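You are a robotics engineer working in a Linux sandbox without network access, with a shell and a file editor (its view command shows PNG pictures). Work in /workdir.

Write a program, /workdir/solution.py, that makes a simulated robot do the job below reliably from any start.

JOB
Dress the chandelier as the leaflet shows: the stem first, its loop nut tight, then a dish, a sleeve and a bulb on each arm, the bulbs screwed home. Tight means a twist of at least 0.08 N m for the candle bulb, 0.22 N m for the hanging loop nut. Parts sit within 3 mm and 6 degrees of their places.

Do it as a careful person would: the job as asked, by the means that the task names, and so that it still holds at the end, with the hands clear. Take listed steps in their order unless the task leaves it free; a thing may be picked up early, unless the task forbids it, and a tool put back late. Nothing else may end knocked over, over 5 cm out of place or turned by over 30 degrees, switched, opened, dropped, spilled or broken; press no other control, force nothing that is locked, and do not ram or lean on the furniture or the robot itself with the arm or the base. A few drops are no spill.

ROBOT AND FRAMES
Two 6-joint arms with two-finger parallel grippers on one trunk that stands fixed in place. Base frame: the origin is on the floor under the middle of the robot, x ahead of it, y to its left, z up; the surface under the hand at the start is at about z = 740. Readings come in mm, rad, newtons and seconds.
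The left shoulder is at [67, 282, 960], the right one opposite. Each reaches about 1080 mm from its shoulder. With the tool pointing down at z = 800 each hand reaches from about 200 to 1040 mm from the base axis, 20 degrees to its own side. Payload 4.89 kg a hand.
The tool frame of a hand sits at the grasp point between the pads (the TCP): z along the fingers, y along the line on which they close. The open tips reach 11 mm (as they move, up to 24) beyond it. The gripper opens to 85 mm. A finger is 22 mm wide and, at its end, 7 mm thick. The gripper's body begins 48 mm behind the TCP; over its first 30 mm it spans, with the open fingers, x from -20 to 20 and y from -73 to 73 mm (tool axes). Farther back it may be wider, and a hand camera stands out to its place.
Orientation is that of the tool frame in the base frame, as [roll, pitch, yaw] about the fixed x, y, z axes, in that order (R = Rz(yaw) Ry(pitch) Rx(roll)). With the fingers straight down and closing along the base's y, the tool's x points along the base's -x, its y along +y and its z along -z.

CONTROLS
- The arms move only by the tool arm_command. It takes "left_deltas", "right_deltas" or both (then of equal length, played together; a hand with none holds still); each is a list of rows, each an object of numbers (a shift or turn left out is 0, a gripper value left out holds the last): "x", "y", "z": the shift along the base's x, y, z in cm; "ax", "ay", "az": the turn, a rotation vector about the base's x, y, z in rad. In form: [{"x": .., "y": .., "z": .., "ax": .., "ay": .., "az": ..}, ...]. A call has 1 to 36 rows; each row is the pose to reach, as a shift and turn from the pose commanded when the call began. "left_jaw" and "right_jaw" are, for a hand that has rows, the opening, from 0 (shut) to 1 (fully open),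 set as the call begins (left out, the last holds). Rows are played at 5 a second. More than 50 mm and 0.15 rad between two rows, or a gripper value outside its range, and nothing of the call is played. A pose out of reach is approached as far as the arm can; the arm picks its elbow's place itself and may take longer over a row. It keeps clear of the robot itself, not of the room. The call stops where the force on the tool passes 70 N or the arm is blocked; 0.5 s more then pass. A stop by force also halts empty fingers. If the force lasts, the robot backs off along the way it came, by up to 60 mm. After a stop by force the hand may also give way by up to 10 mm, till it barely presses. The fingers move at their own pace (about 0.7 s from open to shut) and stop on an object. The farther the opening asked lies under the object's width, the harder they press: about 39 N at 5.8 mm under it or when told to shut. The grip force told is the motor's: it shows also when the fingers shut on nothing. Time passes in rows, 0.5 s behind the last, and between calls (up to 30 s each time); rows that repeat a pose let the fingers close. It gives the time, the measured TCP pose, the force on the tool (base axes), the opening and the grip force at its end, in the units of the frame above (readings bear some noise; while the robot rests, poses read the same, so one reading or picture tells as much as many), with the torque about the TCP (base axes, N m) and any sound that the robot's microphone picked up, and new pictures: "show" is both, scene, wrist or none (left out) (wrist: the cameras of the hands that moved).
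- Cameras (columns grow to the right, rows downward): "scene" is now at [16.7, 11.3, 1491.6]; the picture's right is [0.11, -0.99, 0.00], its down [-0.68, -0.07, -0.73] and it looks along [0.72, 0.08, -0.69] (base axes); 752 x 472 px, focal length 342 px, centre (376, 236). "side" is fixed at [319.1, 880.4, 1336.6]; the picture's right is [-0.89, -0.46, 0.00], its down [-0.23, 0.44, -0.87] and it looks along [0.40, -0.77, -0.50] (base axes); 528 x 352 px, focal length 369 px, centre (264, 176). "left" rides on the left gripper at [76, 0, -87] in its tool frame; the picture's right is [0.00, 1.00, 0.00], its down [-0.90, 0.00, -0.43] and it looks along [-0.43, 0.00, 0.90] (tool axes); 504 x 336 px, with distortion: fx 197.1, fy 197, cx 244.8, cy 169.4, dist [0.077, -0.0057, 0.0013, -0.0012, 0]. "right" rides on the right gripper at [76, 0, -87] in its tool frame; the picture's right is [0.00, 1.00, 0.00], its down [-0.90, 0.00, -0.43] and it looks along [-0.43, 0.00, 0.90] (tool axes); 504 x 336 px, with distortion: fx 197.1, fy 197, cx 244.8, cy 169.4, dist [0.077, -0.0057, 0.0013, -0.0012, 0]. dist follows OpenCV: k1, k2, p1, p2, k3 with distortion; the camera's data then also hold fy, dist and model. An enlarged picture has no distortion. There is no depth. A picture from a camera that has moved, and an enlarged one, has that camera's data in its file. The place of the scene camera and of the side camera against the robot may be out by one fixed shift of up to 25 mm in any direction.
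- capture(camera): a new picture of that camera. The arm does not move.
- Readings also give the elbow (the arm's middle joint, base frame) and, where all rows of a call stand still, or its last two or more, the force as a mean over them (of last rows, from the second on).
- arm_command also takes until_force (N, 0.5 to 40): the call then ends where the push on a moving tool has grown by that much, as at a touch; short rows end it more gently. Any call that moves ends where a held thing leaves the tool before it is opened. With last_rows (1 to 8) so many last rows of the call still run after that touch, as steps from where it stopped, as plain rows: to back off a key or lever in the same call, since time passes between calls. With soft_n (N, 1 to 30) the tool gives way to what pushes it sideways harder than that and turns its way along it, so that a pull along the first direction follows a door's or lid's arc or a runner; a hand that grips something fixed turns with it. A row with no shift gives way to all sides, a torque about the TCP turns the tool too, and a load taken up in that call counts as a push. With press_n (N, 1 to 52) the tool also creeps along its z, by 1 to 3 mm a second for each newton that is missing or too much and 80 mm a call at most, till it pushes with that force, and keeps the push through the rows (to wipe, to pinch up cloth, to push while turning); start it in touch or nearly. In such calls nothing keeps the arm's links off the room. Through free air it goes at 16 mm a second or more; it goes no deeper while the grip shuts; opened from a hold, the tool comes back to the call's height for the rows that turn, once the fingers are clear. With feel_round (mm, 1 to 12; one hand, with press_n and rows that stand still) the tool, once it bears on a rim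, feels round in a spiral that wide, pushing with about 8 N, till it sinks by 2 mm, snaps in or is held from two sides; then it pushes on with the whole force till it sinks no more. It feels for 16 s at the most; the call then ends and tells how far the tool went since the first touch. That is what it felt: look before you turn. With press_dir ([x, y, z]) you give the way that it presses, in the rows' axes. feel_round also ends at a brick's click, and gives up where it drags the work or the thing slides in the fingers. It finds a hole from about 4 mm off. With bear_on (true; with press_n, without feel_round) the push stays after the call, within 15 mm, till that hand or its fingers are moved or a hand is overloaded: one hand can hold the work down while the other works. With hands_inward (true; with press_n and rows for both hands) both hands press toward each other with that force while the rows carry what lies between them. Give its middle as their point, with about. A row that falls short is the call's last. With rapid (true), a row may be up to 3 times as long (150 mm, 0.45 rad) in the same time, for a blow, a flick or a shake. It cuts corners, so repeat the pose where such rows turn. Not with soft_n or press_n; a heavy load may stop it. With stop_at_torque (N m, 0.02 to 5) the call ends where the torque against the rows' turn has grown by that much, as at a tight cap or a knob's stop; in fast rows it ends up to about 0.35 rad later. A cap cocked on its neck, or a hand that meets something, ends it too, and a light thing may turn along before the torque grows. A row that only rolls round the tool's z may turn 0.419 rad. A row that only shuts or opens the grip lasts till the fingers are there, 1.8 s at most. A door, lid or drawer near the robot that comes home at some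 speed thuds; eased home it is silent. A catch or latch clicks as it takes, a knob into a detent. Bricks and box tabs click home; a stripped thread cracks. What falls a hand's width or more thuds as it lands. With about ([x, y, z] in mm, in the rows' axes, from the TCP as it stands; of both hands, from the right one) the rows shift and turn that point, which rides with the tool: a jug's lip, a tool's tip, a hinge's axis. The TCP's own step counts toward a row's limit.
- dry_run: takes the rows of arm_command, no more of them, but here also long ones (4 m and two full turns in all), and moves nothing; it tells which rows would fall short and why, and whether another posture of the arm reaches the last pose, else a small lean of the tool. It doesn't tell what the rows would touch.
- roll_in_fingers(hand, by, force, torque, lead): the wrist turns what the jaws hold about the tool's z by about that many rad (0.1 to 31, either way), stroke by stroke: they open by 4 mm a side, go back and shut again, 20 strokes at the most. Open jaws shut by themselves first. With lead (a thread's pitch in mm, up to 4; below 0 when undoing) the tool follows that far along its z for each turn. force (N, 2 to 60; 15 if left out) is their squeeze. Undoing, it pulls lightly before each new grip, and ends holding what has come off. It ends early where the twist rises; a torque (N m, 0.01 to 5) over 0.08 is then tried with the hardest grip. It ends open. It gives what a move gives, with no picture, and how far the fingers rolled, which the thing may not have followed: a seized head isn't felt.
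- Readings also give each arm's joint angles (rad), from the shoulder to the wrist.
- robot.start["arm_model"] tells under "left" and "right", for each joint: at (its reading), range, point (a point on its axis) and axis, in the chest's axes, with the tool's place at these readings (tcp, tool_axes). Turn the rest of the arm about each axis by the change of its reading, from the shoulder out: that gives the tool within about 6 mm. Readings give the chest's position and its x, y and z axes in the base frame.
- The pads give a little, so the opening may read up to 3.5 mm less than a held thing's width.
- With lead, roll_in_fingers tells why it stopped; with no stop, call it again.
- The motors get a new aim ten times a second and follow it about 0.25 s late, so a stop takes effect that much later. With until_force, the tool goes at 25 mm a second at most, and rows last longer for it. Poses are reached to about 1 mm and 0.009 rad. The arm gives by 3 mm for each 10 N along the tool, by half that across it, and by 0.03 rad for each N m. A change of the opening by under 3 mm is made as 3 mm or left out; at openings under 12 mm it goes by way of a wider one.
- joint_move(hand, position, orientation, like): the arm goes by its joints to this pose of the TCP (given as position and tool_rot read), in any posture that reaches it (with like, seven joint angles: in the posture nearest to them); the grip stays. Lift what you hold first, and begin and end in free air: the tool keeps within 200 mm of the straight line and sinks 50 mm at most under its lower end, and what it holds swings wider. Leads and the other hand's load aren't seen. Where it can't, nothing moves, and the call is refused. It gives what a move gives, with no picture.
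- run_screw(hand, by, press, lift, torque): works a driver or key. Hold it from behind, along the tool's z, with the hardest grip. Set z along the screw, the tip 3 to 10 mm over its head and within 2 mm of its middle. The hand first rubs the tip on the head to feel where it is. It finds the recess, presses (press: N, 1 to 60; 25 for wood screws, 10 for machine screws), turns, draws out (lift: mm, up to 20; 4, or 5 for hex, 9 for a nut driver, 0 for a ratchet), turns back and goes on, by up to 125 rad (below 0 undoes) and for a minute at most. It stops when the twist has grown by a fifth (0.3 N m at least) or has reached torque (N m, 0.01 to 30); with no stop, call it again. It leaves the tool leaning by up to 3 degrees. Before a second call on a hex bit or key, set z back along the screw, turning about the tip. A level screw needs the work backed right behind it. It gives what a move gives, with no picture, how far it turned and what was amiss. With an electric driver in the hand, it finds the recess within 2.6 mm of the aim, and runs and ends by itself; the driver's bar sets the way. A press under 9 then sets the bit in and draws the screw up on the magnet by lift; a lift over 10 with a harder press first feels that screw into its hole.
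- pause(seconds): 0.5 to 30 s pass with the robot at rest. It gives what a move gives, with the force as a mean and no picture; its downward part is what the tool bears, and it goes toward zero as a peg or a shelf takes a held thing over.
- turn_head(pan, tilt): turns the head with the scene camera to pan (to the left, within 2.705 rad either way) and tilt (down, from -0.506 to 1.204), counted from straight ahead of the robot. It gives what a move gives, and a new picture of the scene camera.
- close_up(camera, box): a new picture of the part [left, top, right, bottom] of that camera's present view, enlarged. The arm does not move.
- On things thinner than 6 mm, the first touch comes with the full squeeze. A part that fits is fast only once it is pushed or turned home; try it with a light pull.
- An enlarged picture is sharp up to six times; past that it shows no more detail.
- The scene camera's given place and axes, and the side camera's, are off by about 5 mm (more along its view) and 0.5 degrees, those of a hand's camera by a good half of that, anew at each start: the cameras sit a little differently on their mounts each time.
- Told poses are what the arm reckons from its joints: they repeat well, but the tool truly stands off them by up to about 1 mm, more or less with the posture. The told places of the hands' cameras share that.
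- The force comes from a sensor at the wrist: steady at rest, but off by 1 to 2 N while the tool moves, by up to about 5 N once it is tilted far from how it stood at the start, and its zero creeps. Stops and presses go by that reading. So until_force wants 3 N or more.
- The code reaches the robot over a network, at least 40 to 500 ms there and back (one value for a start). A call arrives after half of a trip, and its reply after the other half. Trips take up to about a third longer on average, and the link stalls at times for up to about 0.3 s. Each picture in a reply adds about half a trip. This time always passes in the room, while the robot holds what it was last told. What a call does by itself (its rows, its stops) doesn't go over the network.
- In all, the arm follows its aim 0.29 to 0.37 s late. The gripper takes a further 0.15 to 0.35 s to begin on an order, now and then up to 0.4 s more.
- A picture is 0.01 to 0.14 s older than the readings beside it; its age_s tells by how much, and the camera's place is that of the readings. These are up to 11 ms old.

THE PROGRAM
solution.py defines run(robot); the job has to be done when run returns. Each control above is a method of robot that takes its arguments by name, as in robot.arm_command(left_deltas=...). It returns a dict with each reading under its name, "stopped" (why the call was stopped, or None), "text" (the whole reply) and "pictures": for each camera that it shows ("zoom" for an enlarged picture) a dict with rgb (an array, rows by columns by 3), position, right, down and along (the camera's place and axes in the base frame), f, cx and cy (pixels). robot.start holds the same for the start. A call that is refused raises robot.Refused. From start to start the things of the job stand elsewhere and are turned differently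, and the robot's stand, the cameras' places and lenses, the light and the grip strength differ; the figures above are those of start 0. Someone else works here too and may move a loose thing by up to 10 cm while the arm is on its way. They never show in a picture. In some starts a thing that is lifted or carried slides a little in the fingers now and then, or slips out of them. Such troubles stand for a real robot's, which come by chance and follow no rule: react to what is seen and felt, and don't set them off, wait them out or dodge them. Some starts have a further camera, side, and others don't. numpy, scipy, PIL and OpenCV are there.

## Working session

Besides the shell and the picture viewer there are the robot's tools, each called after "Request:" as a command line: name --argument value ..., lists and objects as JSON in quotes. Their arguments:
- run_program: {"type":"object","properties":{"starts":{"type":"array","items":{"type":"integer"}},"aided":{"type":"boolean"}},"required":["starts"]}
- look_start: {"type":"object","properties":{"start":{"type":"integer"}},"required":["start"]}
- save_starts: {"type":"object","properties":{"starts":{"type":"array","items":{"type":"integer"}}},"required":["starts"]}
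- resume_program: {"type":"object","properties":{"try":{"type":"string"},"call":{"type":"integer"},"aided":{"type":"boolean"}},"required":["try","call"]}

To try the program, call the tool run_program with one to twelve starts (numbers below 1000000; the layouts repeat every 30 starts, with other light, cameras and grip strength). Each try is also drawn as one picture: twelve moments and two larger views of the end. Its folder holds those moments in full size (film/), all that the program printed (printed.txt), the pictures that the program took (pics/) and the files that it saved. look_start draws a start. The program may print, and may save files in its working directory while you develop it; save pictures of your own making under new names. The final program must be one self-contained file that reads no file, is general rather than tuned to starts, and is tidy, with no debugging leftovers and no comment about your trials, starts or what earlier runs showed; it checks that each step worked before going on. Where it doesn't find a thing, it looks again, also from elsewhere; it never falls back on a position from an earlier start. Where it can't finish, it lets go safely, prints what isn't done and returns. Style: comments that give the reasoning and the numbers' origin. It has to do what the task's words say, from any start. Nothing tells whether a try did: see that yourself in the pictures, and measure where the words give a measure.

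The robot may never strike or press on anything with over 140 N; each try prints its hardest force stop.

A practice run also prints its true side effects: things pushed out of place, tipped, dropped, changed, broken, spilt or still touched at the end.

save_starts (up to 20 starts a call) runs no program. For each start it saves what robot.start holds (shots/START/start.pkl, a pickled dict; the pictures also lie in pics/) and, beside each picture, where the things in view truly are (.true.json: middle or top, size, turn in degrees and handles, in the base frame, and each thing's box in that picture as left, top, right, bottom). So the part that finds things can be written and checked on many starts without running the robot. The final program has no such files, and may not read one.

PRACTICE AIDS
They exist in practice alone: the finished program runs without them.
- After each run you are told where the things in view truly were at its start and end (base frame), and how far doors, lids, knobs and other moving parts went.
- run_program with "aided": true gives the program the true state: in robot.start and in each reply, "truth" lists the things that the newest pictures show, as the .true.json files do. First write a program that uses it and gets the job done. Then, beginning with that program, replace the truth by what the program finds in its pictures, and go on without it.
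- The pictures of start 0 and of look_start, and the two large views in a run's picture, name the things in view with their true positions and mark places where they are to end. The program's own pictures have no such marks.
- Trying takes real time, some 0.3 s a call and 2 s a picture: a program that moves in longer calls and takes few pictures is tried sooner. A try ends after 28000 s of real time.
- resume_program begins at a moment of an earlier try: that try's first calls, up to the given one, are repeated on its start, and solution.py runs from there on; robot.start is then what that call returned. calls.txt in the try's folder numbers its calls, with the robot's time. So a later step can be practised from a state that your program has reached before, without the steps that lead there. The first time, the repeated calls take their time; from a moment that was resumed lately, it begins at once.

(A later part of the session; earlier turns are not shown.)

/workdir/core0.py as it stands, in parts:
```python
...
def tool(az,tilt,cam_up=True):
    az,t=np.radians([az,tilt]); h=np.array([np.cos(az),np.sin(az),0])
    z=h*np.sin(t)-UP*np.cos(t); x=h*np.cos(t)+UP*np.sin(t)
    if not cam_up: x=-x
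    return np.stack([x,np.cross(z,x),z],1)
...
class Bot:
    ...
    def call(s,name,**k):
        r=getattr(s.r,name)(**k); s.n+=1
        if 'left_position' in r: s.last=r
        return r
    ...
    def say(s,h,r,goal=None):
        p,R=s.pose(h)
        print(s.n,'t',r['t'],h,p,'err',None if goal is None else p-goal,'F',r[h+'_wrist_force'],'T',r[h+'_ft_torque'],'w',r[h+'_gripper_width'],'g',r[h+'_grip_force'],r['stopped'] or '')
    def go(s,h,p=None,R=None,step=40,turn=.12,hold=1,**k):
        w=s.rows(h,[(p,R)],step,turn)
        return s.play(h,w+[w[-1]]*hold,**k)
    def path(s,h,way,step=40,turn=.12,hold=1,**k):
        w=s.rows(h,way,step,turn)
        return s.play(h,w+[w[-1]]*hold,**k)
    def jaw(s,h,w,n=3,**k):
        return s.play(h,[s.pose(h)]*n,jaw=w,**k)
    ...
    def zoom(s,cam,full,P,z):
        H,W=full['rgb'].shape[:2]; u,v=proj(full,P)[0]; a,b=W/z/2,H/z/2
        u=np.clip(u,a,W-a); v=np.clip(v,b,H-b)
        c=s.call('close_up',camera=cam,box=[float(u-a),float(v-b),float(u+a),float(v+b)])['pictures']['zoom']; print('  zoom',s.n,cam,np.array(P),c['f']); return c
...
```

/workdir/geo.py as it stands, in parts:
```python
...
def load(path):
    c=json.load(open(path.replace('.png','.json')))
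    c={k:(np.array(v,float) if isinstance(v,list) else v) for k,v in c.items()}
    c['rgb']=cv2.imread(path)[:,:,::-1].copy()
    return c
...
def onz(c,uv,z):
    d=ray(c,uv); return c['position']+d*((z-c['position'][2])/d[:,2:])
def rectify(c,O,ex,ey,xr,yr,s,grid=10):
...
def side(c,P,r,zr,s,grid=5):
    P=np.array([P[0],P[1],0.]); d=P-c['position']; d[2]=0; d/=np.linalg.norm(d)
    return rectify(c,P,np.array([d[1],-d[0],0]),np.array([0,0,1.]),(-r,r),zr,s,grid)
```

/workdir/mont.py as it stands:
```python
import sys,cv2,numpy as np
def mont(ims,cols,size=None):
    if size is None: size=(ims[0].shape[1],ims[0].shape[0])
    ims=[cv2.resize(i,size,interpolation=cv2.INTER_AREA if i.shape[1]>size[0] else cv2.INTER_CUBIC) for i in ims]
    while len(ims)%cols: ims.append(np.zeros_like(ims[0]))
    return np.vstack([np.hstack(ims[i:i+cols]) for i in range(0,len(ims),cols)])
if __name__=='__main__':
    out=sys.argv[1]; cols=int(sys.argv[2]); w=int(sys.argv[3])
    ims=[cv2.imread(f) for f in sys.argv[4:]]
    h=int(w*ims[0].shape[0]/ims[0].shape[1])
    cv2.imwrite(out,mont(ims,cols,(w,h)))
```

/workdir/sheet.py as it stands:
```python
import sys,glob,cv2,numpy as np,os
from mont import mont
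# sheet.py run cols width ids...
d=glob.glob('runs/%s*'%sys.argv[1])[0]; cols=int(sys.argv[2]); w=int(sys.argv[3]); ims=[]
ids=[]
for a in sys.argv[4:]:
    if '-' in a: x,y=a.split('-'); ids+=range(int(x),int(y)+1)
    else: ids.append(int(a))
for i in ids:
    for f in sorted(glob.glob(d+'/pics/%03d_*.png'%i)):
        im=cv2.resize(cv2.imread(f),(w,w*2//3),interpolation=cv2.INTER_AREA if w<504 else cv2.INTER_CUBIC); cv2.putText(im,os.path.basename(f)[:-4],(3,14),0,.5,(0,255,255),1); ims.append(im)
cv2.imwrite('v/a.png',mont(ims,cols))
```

View /workdir/v/a.png

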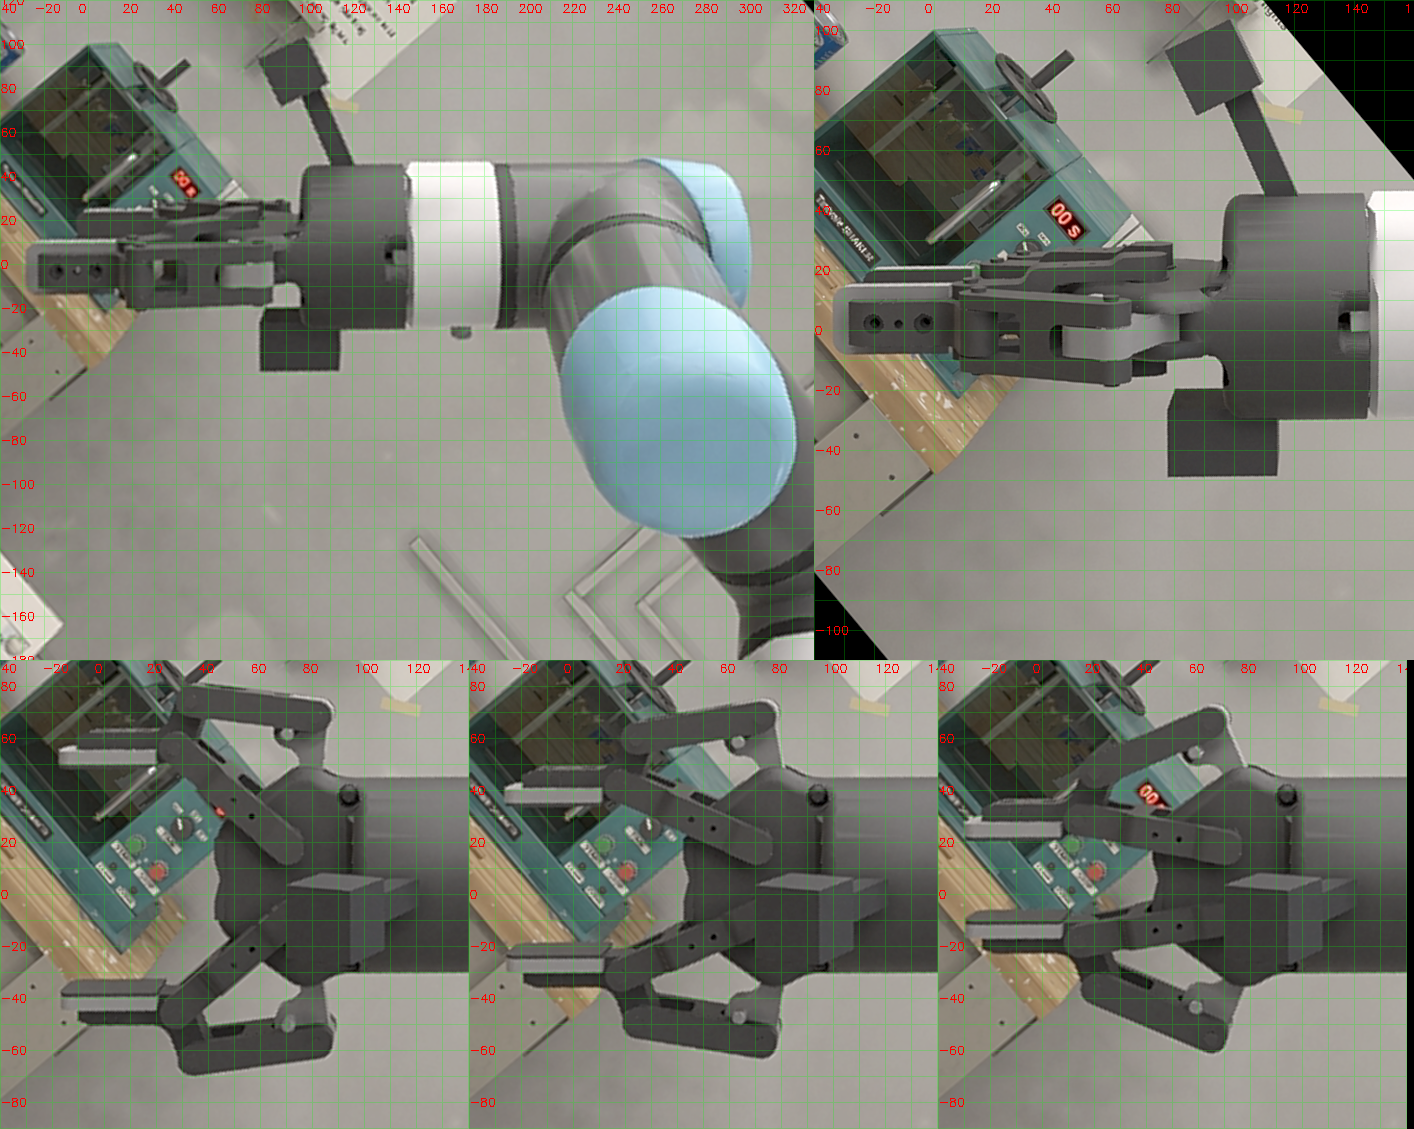

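View /workdir/v/b.png

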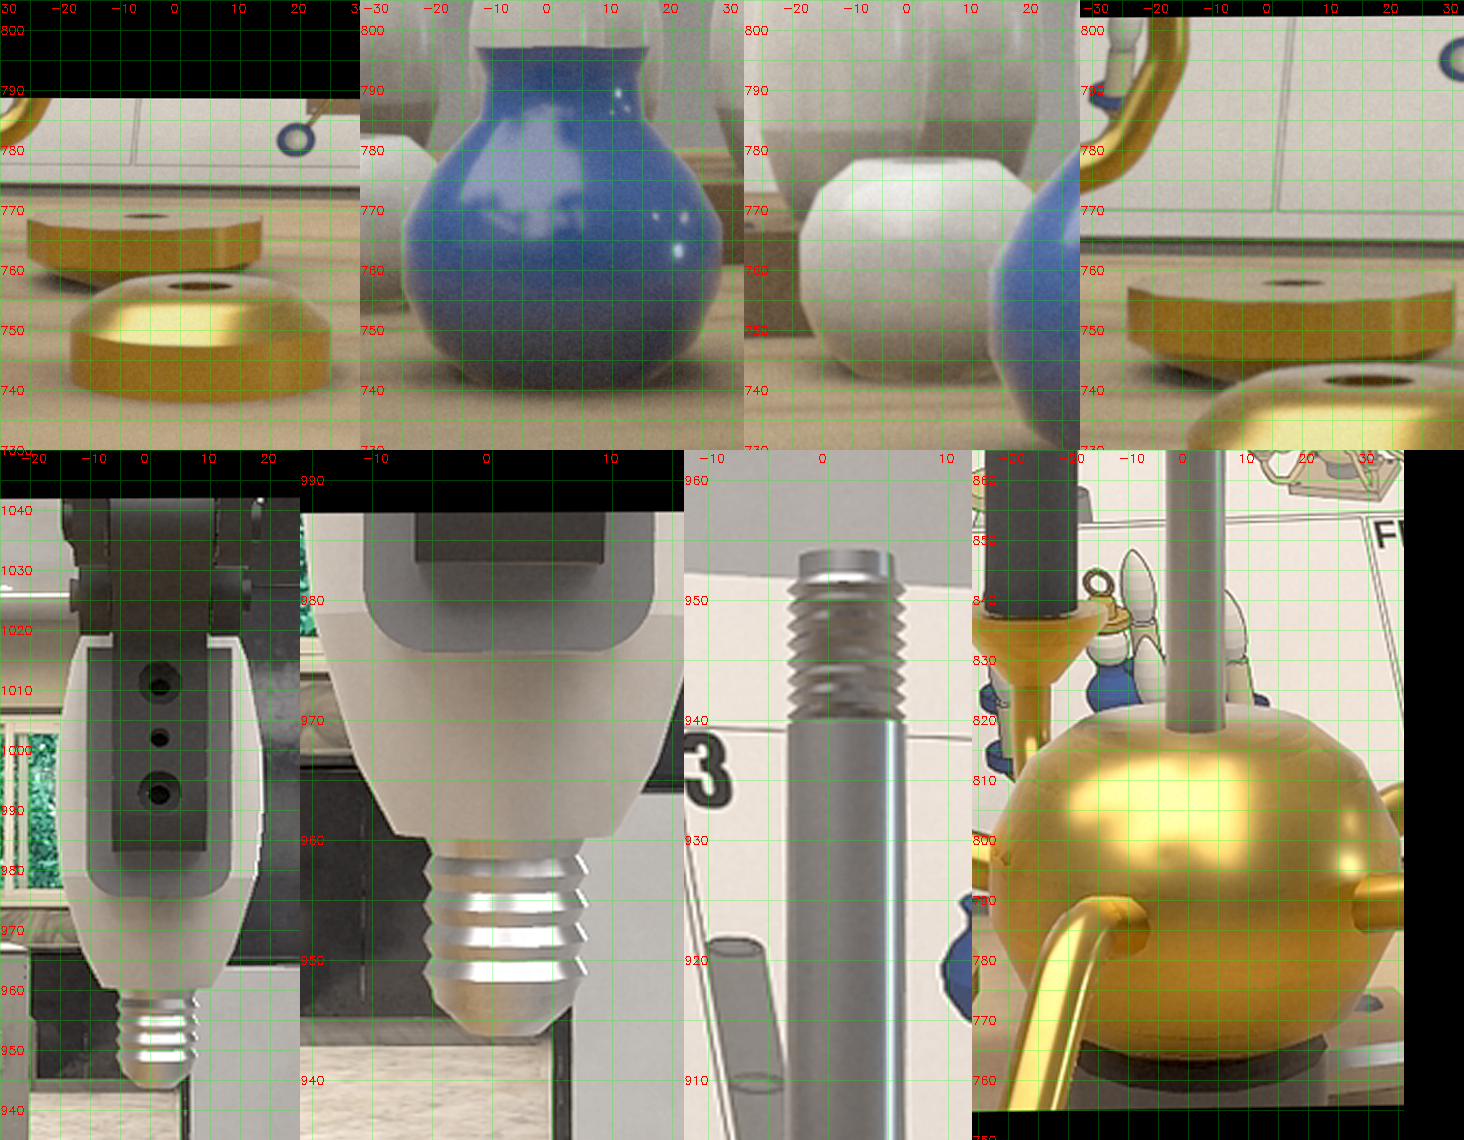

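```bash
cd /workdir; cat > truth.py <<'E'
import json,glob,numpy as np
def things(s):
    seen={}
    for f in glob.glob(f'shots/{s}/pics/*.true.json'):
        for t in json.load(open(f))['things']: seen[(t['name'],tuple(t['centre']))]=t
    L=[(n.split()[-1],np.array(c)) for n,c in seen]
    sl=np.array([c for n,c in L if n=='sleeve']); S=np.array([sl[:,0].min()-50,sl[:,1].min()-261])
    return L,S
E
python3 - <<'E'
from truth import *
import pickle,cv2
from geo import *
from mont import mont
np.set_printoptions(precision=0,suppress=True)
ims=[]
for s in range(30):
    L,S=things(s); a=np.radians(72*np.arange(5)); K=S+125*np.c_[np.cos(a),np.sin(a)]
    loose=[(n,c[:2]) for n,c in L if n not in('sleeve','bulb')]
    d=sorted((np.linalg.norm(K-c,axis=1).min(),n,c-S) for n,c in loose)
    e=sorted((np.linalg.norm(c-c2),n,n2) for i,(n,c) in enumerate(loose) for n2,c2 in loose[:i])
    print(s,S,'%.0f'%d[0][0],d[0][1:],'%.0f'%d[1][0],d[1][1:],'| pair %.0f'%e[0][0],e[0][1:])
    c=pickle.load(open(f'shots/{s}/start.pkl','rb'))['pictures']['scene']
    if s<12: ims.append(rectify(c,[0,0,745],np.array([0,-1.,0]),np.array([1.,0,0]),(-600,560),(560,1160),.65,100))
cv2.imwrite('v/a.png',mont(ims[:6],2))
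E
cat > exp.py <<'E'
S=np.array([840,30,0.])
def sock(k): a=np.radians(72*k); return S+125*np.array([np.cos(a),np.sin(a),0])
def hd(az): return np.array([np.cos(np.radians(az)),np.sin(np.radians(az)),0])
def run(robot):
    b=Bot(robot); h='right'
    b.path(h,[([750,-359,1000],tool(0,0,False)),([890,-359,900],tool(90,0,False))],jaw=55)
    b.go(h,[890,-359,805],step=15)
    b.jaw(h,25,5)
    b.go(h,[890,-359,880],step=10)
    K=sock(3)
    b.path(h,[([800,-250,1000],tool(0,0,False)),(K+[0,0,1000],None),(K+[0,0,955],None)])
    b.go(h,K+[0,0,955]); b.call('pause',seconds=.5); b.say(h,b.last)
    sc=robot.start['scene'] if 'scene' in robot.start else robot.start['pictures']['scene']
    b.zoom('scene',sc,K+[0,0,890],6)
    b.go(h,K+[0,0,920],step=2,until_force=4)
    b.zoom('scene',sc,K+[0,0,890],6)
    for i in range(8):
        r=b.call('roll_in_fingers',hand=h,by=6.28,lead=2.8,force=15,torque=0.12); b.say(h,r); print('   ',[l for l in r['text'].split('\n') if 'roll' in l or 'sound' in l or 'stop' in l], [k for k in r if not k.startswith(('left','right'))])
        if i==0: print(r['text'])
        b.zoom('scene',sc,K+[0,0,890],6)
        if 'twist' in r['text'] and i>4: break
    b.go(h,K+[0,0,1020])
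E
cat core0.py exp.py > solution.py
```

```text
0 [790.  80.] 42 ('dish', array([ -3., 119.])) 110 ('crown', array([ -29., -206.])) | pair 98 ('dish', 'dish')
1 [840.  30.] 47 ('dish', array([  5., 151.])) 79 ('crown', array([ -30., -157.])) | pair 82 ('dish', 'dish')
2 [840.  30.] 44 ('collar', array([  -4., -131.])) 68 ('dish', array([-20., 153.])) | pair 97 ('crown', 'vase')
3 [840.  30.] 48 ('crown', array([-111., -120.])) 109 ('dish', array([-29., 205.])) | pair 84 ('dish', 'dish')
4 [840.  30.] 43 ('crown', array([  25., -160.])) 58 ('dish', array([ 33., 177.])) | pair 77 ('vase', 'collar')
5 [840.  30.] 63 ('dish', array([-63., 123.])) 64 ('crown', array([ -22., -139.])) | pair 101 ('dish', 'dish')
6 [840.  30.] 50 ('crown', array([  81., -145.])) 53 ('dish', array([-12., 136.])) | pair 89 ('dish', 'dish')
7 [840.  30.] 55 ('crown', array([-110., -128.])) 96 ('dish', array([-131.,  165.])) | pair 78 ('dish', 'dish')
8 [840.  30.] 67 ('dish', array([ 34., 186.])) 84 ('dish', array([-106.,  157.])) | pair 81 ('crown', 'collar')
9 [840.  30.] 68 ('dish', array([ 78., 174.])) 82 ('crown', array([ -17., -179.])) | pair 97 ('dish', 'dish')
10 [840.  30.] 47 ('dish', array([ 59., 161.])) 80 ('crown', array([-126., -149.])) | pair 106 ('crown', 'collar')
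11 [840.  30.] 37 ('dish', array([ 42., 156.])) 109 ('dish', array([-52., 180.])) | pair 96 ('crown', 'collar')
12 [840.  30.] 55 ('crown', array([ -90., -127.])) 59 ('dish', array([ 79., 162.])) | pair 82 ('crown', 'collar')
13 [840.  30.] 60 ('dish', array([  1., 165.])) 66 ('crown', array([  71., -176.])) | pair 98 ('dish', 'dish')
14 [840.  30.] 56 ('collar', array([-127., -123.])) 63 ('crown', array([  90., -155.])) | pair 94 ('dish', 'dish')
15 [840.  30.] 60 ('collar', array([-160.,  -86.])) 70 ('crown', array([ -19., -158.])) | pair 87 ('dish', 'dish')
16 [840.  30.] 93 ('dish', array([-126.,  163.])) 95 ('dish', array([-21., 193.])) | pair 71 ('vase', 'collar')
17 [840.  30.] 62 ('crown', array([  13., -175.])) 67 ('collar', array([-129., -134.])) | pair 79 ('dish', 'dish')
18 [840.  30.] 55 ('crown', array([  26., -172.])) 59 ('dish', array([ 19., 175.])) | pair 91 ('vase', 'collar')
19 [840.  30.] 44 ('crown', array([  32., -162.])) 46 ('dish', array([ 50., 163.])) | pair 96 ('dish', 'dish')
20 [840.  30.] 52 ('crown', array([  12., -164.])) 86 ('dish', array([-108.,  159.])) | pair 86 ('crown', 'collar')
21 [840.  30.] 45 ('crown', array([  83., -125.])) 60 ('dish', array([  2., 167.])) | pair 94 ('dish', 'dish')
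22 [840.  30.] 70 ('dish', array([-144.,  129.])) 74 ('crown', array([ -34., -132.])) | pair 90 ('bead', 'vase')
23 [840.  30.] 45 ('dish', array([-81., 114.])) 57 ('dish', array([ 25., 174.])) | pair 109 ('dish', 'dish')
24 [840.  30.] 53 ('dish', array([ 60., 167.])) 98 ('crown', array([ -48., -165.])) | pair 79 ('bead', 'vase')
25 [790. -20.] 42 ('crown', array([  37., -161.])) 49 ('dish', array([-66., 108.])) | pair 97 ('dish', 'dish')
26 [840.  30.] 48 ('collar', array([-145.,  -94.])) 92 ('crown', array([ -48., -149.])) | pair 82 ('dish', 'dish')
27 [840.  30.] 54 ('crown', array([  43., -173.])) 63 ('collar', array([-142., -121.])) | pair 78 ('dish', 'dish')
28 [840.  30.] 51 ('dish', array([ -4., 146.])) 60 ('dish', array([-131.,  126.])) | pair 104 ('dish', 'dish')
29 [840.  30.] 69 ('dish', array([  4., 179.])) 131 ('dish', array([-137.,  199.])) | pair 81 ('dish', 'dish')
```

Request:
run_program --starts '[1]'

```text
start 1: the program ran to its end; ended at 163 s after 23 calls; force stops 0; side effects: none; picture: runs/006_start1/film.png
truly, at the start (base frame, mm): blue drip dish middle [845.0, 181.0, 748.0], turned -102.0 degrees; candle sleeve middle [890.0, 419.0, 778.0], turned -90.0 degrees; blue drip dish middle [706.0, 264.0, 748.0], turned -108.0 degrees; candle sleeve middle [890.0, 355.0, 778.0], turned -90.0 degrees; blue drip dish middle [708.0, 383.0, 748.0], turned -117.0 degrees; candle sleeve middle [890.0, 291.0, 778.0], turned -90.0 degrees; blue drip dish middle [787.0, 277.0, 748.0], turned -86.0 degrees; candle sleeve middle [950.0, 387.0, 778.0], turned -90.0 degrees; blue drip dish middle [794.0, 407.0, 748.0], turned -103.0 degrees; candle sleeve middle [950.0, 323.0, 778.0], turned -90.0 degrees; brass collar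 middle [702.0, -156.0, 747.0], turned -73.0 degrees; blue pottery vase middle [730.0, -267.0, 767.0], turned -103.0 degrees; white china bead middle [821.0, -241.0, 757.0], turned -89.0 degrees; brass crown middle [810.0, -127.0, 748.0], turned -56.0 degrees; candle bulb middle [890.0, -231.0, 791.0], turned -90.0 degrees; candle bulb middle [890.0, -295.0, 791.0], turned -90.0 degrees
truly, at the end (base frame, mm): blue drip dish middle [845.0, 181.0, 748.0], turned -102.0 degrees; candle sleeve middle [890.0, 419.0, 778.0], turned -90.0 degrees; blue drip dish middle [706.0, 264.0, 748.0], turned -108.0 degrees; candle sleeve middle [890.0, 355.0, 778.0], turned -90.0 degrees; blue drip dish middle [708.0, 383.0, 748.0], turned -117.0 degrees; candle sleeve middle [890.0, 291.0, 778.0], turned -90.0 degrees; blue drip dish middle [787.0, 277.0, 748.0], turned -86.0 degrees; candle sleeve middle [950.0, 387.0, 778.0], turned -90.0 degrees; blue drip dish middle [794.0, 407.0, 748.0], turned -103.0 degrees; candle sleeve middle [950.0, 323.0, 778.0], turned -90.0 degrees; brass collar middle [702.0, -156.0, 747.0], turned -73.0 degrees; blue pottery vase middle [730.0, -267.0, 767.0], turned -103.0 degrees; white china bead middle [821.0, -241.0, 757.0], turned -89.0 degrees; brass crown middle [810.0, -127.0, 748.0], turned -56.0 degrees; candle bulb middle [890.0, -231.0, 791.0], turned -90.0 degrees; candle bulb middle [890.0, -295.0, 791.0], turned -90.0 degrees
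e: [0.2, 0.4, 0.3]
right_mean force: [0.08, 0.34, 0.36]
right_ft_torque: [-0.05, 0.04, 0.01]
right_gripper_width: 49.2
right_grip_force: 0.1
right_joint angles: [0.332, 0.737, 0.0, 1.082, 1.815, 1.567, 0.33]
right_elbow: [327.8, -320.0, 1275.1]
chest position: [-0.0, 0.1, 959.9]
chest axes: [[1.0, 0.0, 0.0], [0.0, 1.0, 0.0], [0.0, 0.0, 1.0]]
head pan, tilt: [0.105, 0.742]
fingers rolled: 6.283
strokes: 4
  zoom 12 scene [738.87 -43.47 890.  ] 1748.8
13 t 84.4 right [738.9 -44.1 934. ] err None F [-0.3, 0.6, -0.5] T [-0.09, -0.03, -0.01] w 49.5 g 0.1 
    ['fingers rolled: 6.283'] ['stopped', 'text', 't', 'chest position', 'chest axes', 'head pan, tilt', 'fingers rolled', 'strokes', 'pictures']
  zoom 14 scene [738.87 -43.47 890.  ] 1748.8
15 t 122.6 right [739.1 -44.2 931.5] err None F [-0.2, 1.0, -0.7] T [-0.15, -0.02, 0.0] w 50.5 g 0.1 the twist at the wrist rose to the torque asked for
    ['fingers rolled: 5.428', 'stopped: the twist at the wrist rose to the torque asked for'] ['stopped', 'text', 't', 'chest position', 'chest axes', 'head pan, tilt', 'fingers rolled', 'strokes', 'pictures']
  zoom 16 scene [738.87 -43.47 890.  ] 1748.8
17 t 135.5 right [738.7 -44.2 931.8] err None F [0.0, 0.6, -0.4] T [-0.08, 0.0, -0.01] w 50.5 g 0.1 the twist at the wrist rose to the torque asked for
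    ['fingers rolled: 0.0', 'stopped: the twist at the wrist rose to the torque asked for'] ['stopped', 'text', 't', 'chest position', 'chest axes', 'head pan, tilt', 'fingers rolled', 'strokes', 'pictures']
  zoom 18 scene [738.87 -43.47 890.  ] 1748.8
19 t 148.4 right [738.5 -44.2 931.9] err None F [-0.4, 1.1, -0.9] T [-0.15, -0.06, 0.0] w 50.8 g 0.0 the twist at the wrist rose to the torque asked for
    ['fingers rolled: 0.0', 'stopped: the twist at the wrist rose to the torque asked for'] ['stopped', 'text', 't', 'chest position', 'chest axes', 'head pan, tilt', 'fingers rolled', 'strokes', 'pictures']
  zoom 20 scene [738.87 -43.47 890.  ] 1748.8
21 t 161.2 right [738.2 -44.2 932.1] err None F [0.2, 0.7, -0.2] T [-0.1, 0.02, -0.01] w 50.8 g 0.1 the twist at the wrist rose to the torque asked for
    ['fingers rolled: 0.017', 'stopped: the twist at the wrist rose to the torque asked for'] ['stopped', 'text', 't', 'chest position', 'chest axes', 'head pan, tilt', 'fingers rolled', 'strokes', 'pictures']
  zoom 22 scene [738.87 -43.47 890.  ] 1748.8
23 t 162.8 right [ 738.6  -44.1 1020.4] err [-0.27 -0.63  0.4 ] F [-0.1, -0.2, 0.0] T [0.03, -0.01, -0.02] w 50.8 g 0.1
```

```bash
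cd /workdir; cat runs/006*/printed.txt | cut -c1-400
```

```text
1 t 5.3 right [ 890.1 -359.   899.9] err [ 0.1  0.  -0.1] F [-0.2, 0.3, -0.2] T [-0.05, -0.05, 0.0] w 55.1 g 0.1 
2 t 7.8 right [ 890.  -359.   804.9] err [ 0.   0.  -0.1] F [0.5, 0.3, -0.3] T [-0.03, 0.07, 0.02] w 55.1 g 0.0 
3 t 10.1 right [ 890.  -358.9  805.1] err [0.  0.1 0.2] F [0.3, 0.1, -0.1] T [-0.01, 0.04, 0.01] w 33.7 g 23.7 
4 t 12.6 right [ 889.9 -358.6  880. ] err [-0.1  0.4  0. ] F [0.1, 0.2, -0.7] T [-0.01, 0.02, 0.0] w 33.7 g 23.1 
5 t 17.9 right [739.1 -43.8 955.1] err [ 0.23 -0.33  0.1 ] F [-0.5, -0.2, 0.1] T [0.03, -0.07, 0.0] w 33.7 g 23.4 
6 t 19.0 right [739.1 -43.8 955.3] err [ 0.23 -0.33  0.3 ] F [-0.3, -0.2, -0.1] T [0.05, -0.05, 0.01] w 33.7 g 23.6 
7 t 20.0 right [739.1 -43.8 955.3] err None F [-0.3, -0.2, -0.3] T [0.03, -0.04, 0.0] w 33.7 g 23.5 
  zoom 8 scene [738.87 -43.47 890.  ] 1748.8
9 t 23.0 right [739.3 -43.7 938.2] err [ 0.43 -0.23 18.2 ] F [0.6, 0.5, 0.2] T [-0.07, 0.01, 0.0] w 33.3 g 23.1 stopped in row 11 (right hand): the force on the tool changed by as much as was asked; the commanded pose now lies on the row's line, as far along as the tool got
  zoom 10 scene [738.87 -43.47 890.  ] 1748.8
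11 t 53.2 right [739.3 -43.7 936. ] err None F [0.2, 0.4, 0.3] T [-0.05, 0.04, 0.01] w 49.2 g 0.1 
    ['fingers rolled: 6.283'] ['stopped', 'text', 't', 'chest position', 'chest axes', 'head pan, tilt', 'fingers rolled', 'strokes', 'pictures']
t: 53.2
left_position: [637.5, 380.5, 1124.0]
left_tool_rot: [3.142, 0.0, 3.141]
left_wrist_force: [-0.5, 0.0, -0.1]
left_mean force: [-0.33, 0.05, -0.35]
left_ft_torque: [0.0, -0.06, -0.01]
left_gripper_width: 85.1
left_grip_force: 0.1
left_joint angles: [-0.166, 0.169, 0.0, 1.435, 1.602, 1.571, -0.166]
left_elbow: [131.9, 424.9, 1378.7]
right_position: [739.3, -43.7, 936.0]
right_tool_rot: [3.14, -0.005, -3.14]
right_wrist_force: [0.2, 0.4, 0.3]
right_mean force: [0.08, 0.34, 0.36]
right_ft_torque: [-0.05, 0.04, 0.01]
right_gripper_width: 49.2
right_grip_force: 0.1
right_joint angles: [0.332, 0.737, 0.0, 1.082, 1.815, 1.567, 0.33]
right_elbow: [327.8, -320.0, 1275.1]
chest position: [-0.0, 0.1, 959.9]
chest axes: [[1.0, 0.0, 0.0], [0.0, 1.0, 0.0], [0.0, 0.0, 1.0]]
head pan, tilt: [0.105, 0.742]
fingers rolled: 6.283
strokes: 4
  zoom 12 scene [738.87 -43.47 890.  ] 1748.8
13 t 84.4 right [738.9 -44.1 934. ] err None F [-0.3, 0.6, -0.5] T [-0.09, -0.03, -0.01] w 49.5 g 0.1 
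    ['fingers rolled: 6.283'] ['stopped', 'text', 't', 'chest position', 'chest axes', 'head pan, tilt', 'fingers rolled', 'strokes', 'pictures']
  zoom 14 scene [738.87 -43.47 890.  ] 1748.8
15 t 122.6 right [739.1 -44.2 931.5] err None F [-0.2, 1.0, -0.7] T [-0.15, -0.02, 0.0] w 50.5 g 0.1 the twist at the wrist rose to the torque asked for
    ['fingers rolled: 5.428', 'stopped: the twist at the wrist rose to the torque asked for'] ['stopped', 'text', 't', 'chest position', 'chest axes', 'head pan, tilt', 'fingers rolled', 'strokes', 'pictures']
  zoom 16 scene [738.87 -43.47 890.  ] 1748.8
17 t 135.5 right [738.7 -44.2 931.8] err None F [0.0, 0.6, -0.4] T [-0.08, 0.0, -0.01] w 50.5 g 0.1 the twist at the wrist rose to the torque asked for
    ['fingers rolled: 0.0', 'stopped: the twist at the wrist rose to the torque asked for'] ['stopped', 'text', 't', 'chest position', 'chest axes', 'head pan, tilt', 'fingers rolled', 'strokes', 'pictures']
  zoom 18 scene [738.87 -43.47 890.  ] 1748.8
19 t 148.4 right [738.5 -44.2 931.9] err None F [-0.4, 1.1, -0.9] T [-0.15, -0.06, 0.0] w 50.8 g 0.0 the twist at the wrist rose to the torque asked for
    ['fingers rolled: 0.0', 'stopped: the twist at the wrist rose to the torque asked for'] ['stopped', 'text', 't', 'chest position', 'chest axes', 'head pan, tilt', 'fingers rolled', 'strokes', 'pictures']
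  zoom 20 scene [738.87 -43.47 890.  ] 1748.8
21 t 161.2 right [738.2 -44.2 932.1] err None F [0.2, 0.7, -0.2] T [-0.1, 0.02, -0.01] w 50.8 g 0.1 the twist at the wrist rose to the torque asked for
    ['fingers rolled: 0.017', 'stopped: the twist at the wrist rose to the torque asked for'] ['stopped', 'text', 't', 'chest position', 'chest axes', 'head pan, tilt', 'fingers rolled', 'strokes', 'pictures']
  zoom 22 scene [738.87 -43.47 890.  ] 1748.8
23 t 162.8 right [ 738.6  -44.1 1020.4] err [-0.27 -0.63  0.4 ] F [-0.1, -0.2, 0.0] T [0.03, -0.01, -0.02] w 50.8 g 0.1 
```

```bash
cd /workdir; cp v/a.png v/b.png; ls -la --time-style=full-iso runs/006_start1 runs/006_start1/pics | head -30; python3 sheet.py 006 4 400 1-17
```

```text
runs/006_start1:
total 1592
drwxr-xr-x 4 agent agent    4096 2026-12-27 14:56:52.114087906 +0000 .
drwxr-xr-x 6 agent agent    4096 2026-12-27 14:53:36.674096683 +0000 ..
-rw-r--r-- 1 agent agent     498 1970-01-01 00:00:00.000000000 +0000 calls.txt
drwxr-xr-x 2 agent agent    4096 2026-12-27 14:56:52.102087907 +0000 film
-rw-r--r-- 1 agent agent 1590978 1970-01-01 00:00:00.000000000 +0000 film.png
drwxr-xr-x 2 agent agent    4096 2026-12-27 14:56:28.679952126 +0000 pics
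-rw-r--r-- 1 agent agent    4330 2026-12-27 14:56:30.079596861 +0000 printed.txt
-rw-r--r-- 1 agent agent    4897 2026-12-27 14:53:36.679268292 +0000 solution.py

runs/006_start1/pics:
total 4872
drwxr-xr-x 2 agent agent   4096 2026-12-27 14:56:28.679952126 +0000 .
drwxr-xr-x 4 agent agent   4096 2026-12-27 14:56:52.114087906 +0000 ..
-rw-r--r-- 1 agent agent    268 1970-01-01 00:00:00.000000000 +0000 000_left.json
-rw-r--r-- 1 agent agent 254277 1970-01-01 00:00:00.000000000 +0000 000_left.png
-rw-r--r-- 1 agent agent    272 1970-01-01 00:00:00.000000000 +0000 000_right.json
-rw-r--r-- 1 agent agent 265758 1970-01-01 00:00:00.000000000 +0000 000_right.png
-rw-r--r-- 1 agent agent    194 1970-01-01 00:00:00.000000000 +0000 000_scene.json
-rw-r--r-- 1 agent agent 495022 1970-01-01 00:00:00.000000000 +0000 000_scene.png
-rw-r--r-- 1 agent agent    196 1970-01-01 00:00:00.000000000 +0000 000_side.json
-rw-r--r-- 1 agent agent 343678 1970-01-01 00:00:00.000000000 +0000 000_side.png
-rw-r--r-- 1 agent agent    195 1970-01-01 00:00:00.000000000 +0000 011_zoom.json
-rw-r--r-- 1 agent agent 443682 1970-01-01 00:00:00.000000000 +0000 011_zoom.png
-rw-r--r-- 1 agent agent    195 1970-01-01 00:00:00.000000000 +0000 014_zoom.json
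-rw-r--r-- 1 agent agent 443281 1970-01-01 00:00:00.000000000 +0000 014_zoom.png
-rw-r--r-- 1 agent agent    195 1970-01-01 00:00:00.000000000 +0000 017_zoom.json
-rw-r--r-- 1 agent agent 443062 1970-01-01 00:00:00.000000000 +0000 017_zoom.png
-rw-r--r-- 1 agent agent    195 1970-01-01 00:00:00.000000000 +0000 020_zoom.json
```

View /workdir/v/a.png

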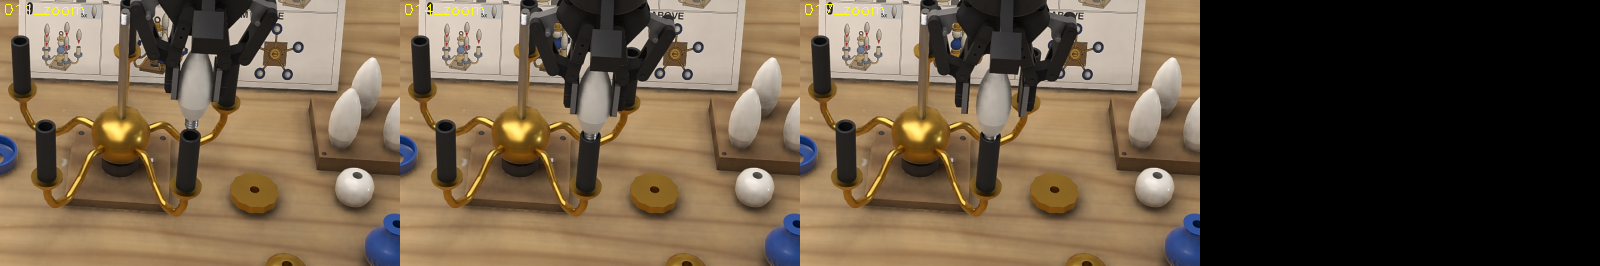

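View /workdir/v/b.png

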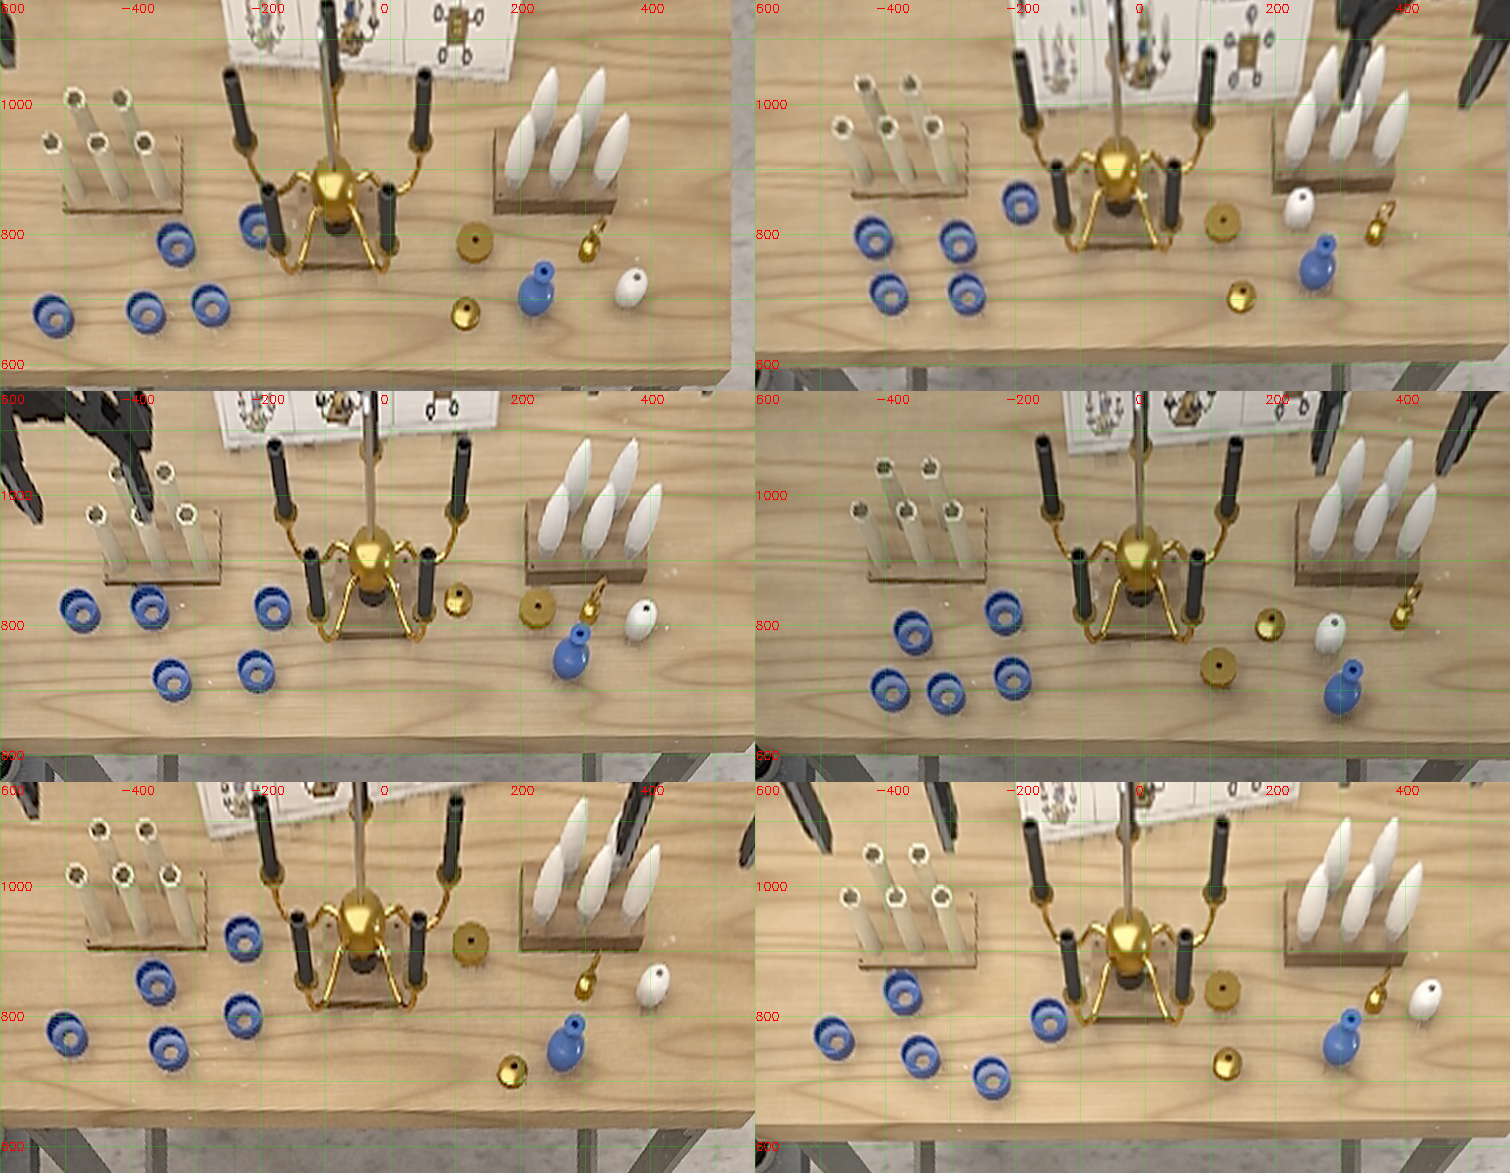

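```bash
cd /workdir; python3 - <<'E'
from geo import *
np.set_printoptions(precision=1,suppress=True)
L=lambda n:load('runs/005_start1/pics/%s.png'%n)
L4=lambda n:load('runs/004_start1/pics/%s.png'%n)
c=L('030_zoom'); cv2.imwrite('v/b.png',c['rgb'][::-1,::-1,::-1])
a=L4('004_zoom'); print(onz(a,[(685-504)*752/504,276*472/336],748))
ims=[side(L('029_right'),(790,-352),40,(730,805),6),side(c,(790,-352),40,(730,805),6),side(L4('039_zoom'),(738.9,103.5),22,(790,895),6)[:450],side(L4('039_zoom'),(738.9,103.5),22,(765,840),6)]
top=np.hstack(ims)
ex=np.array([0,-1.,0]);ey=np.array([1.,0,0])
c0=load('runs/003_start0/pics/004_zoom.png'); c0['position']=c0['position']-[7.5,-.5,12.5]
ims=[rectify(c0,[658,367,756],ex,ey,(-35,35),(-35,35),6,5),rectify(c0,[658,367,743],ex,ey,(-35,35),(-35,35),6,5),rectify(c0,[840,405,808],ex,ey,(-17.5,17.5),(-17.5,17.5),12,5),rectify(L4('015_zoom'),[965,30,884],ex,ey,(-17.5,17.5),(-17.5,17.5),12,5)]
bot=np.hstack(ims)
W=max(top.shape[1],bot.shape[1]); pad=lambda i:np.pad(i,((0,0),(0,W-i.shape[1]),(0,0)))
cv2.imwrite('v/a.png',np.vstack([pad(top),pad(bot)]))
E
```

```text
[[ 796.7 -355.9  748. ]]
```

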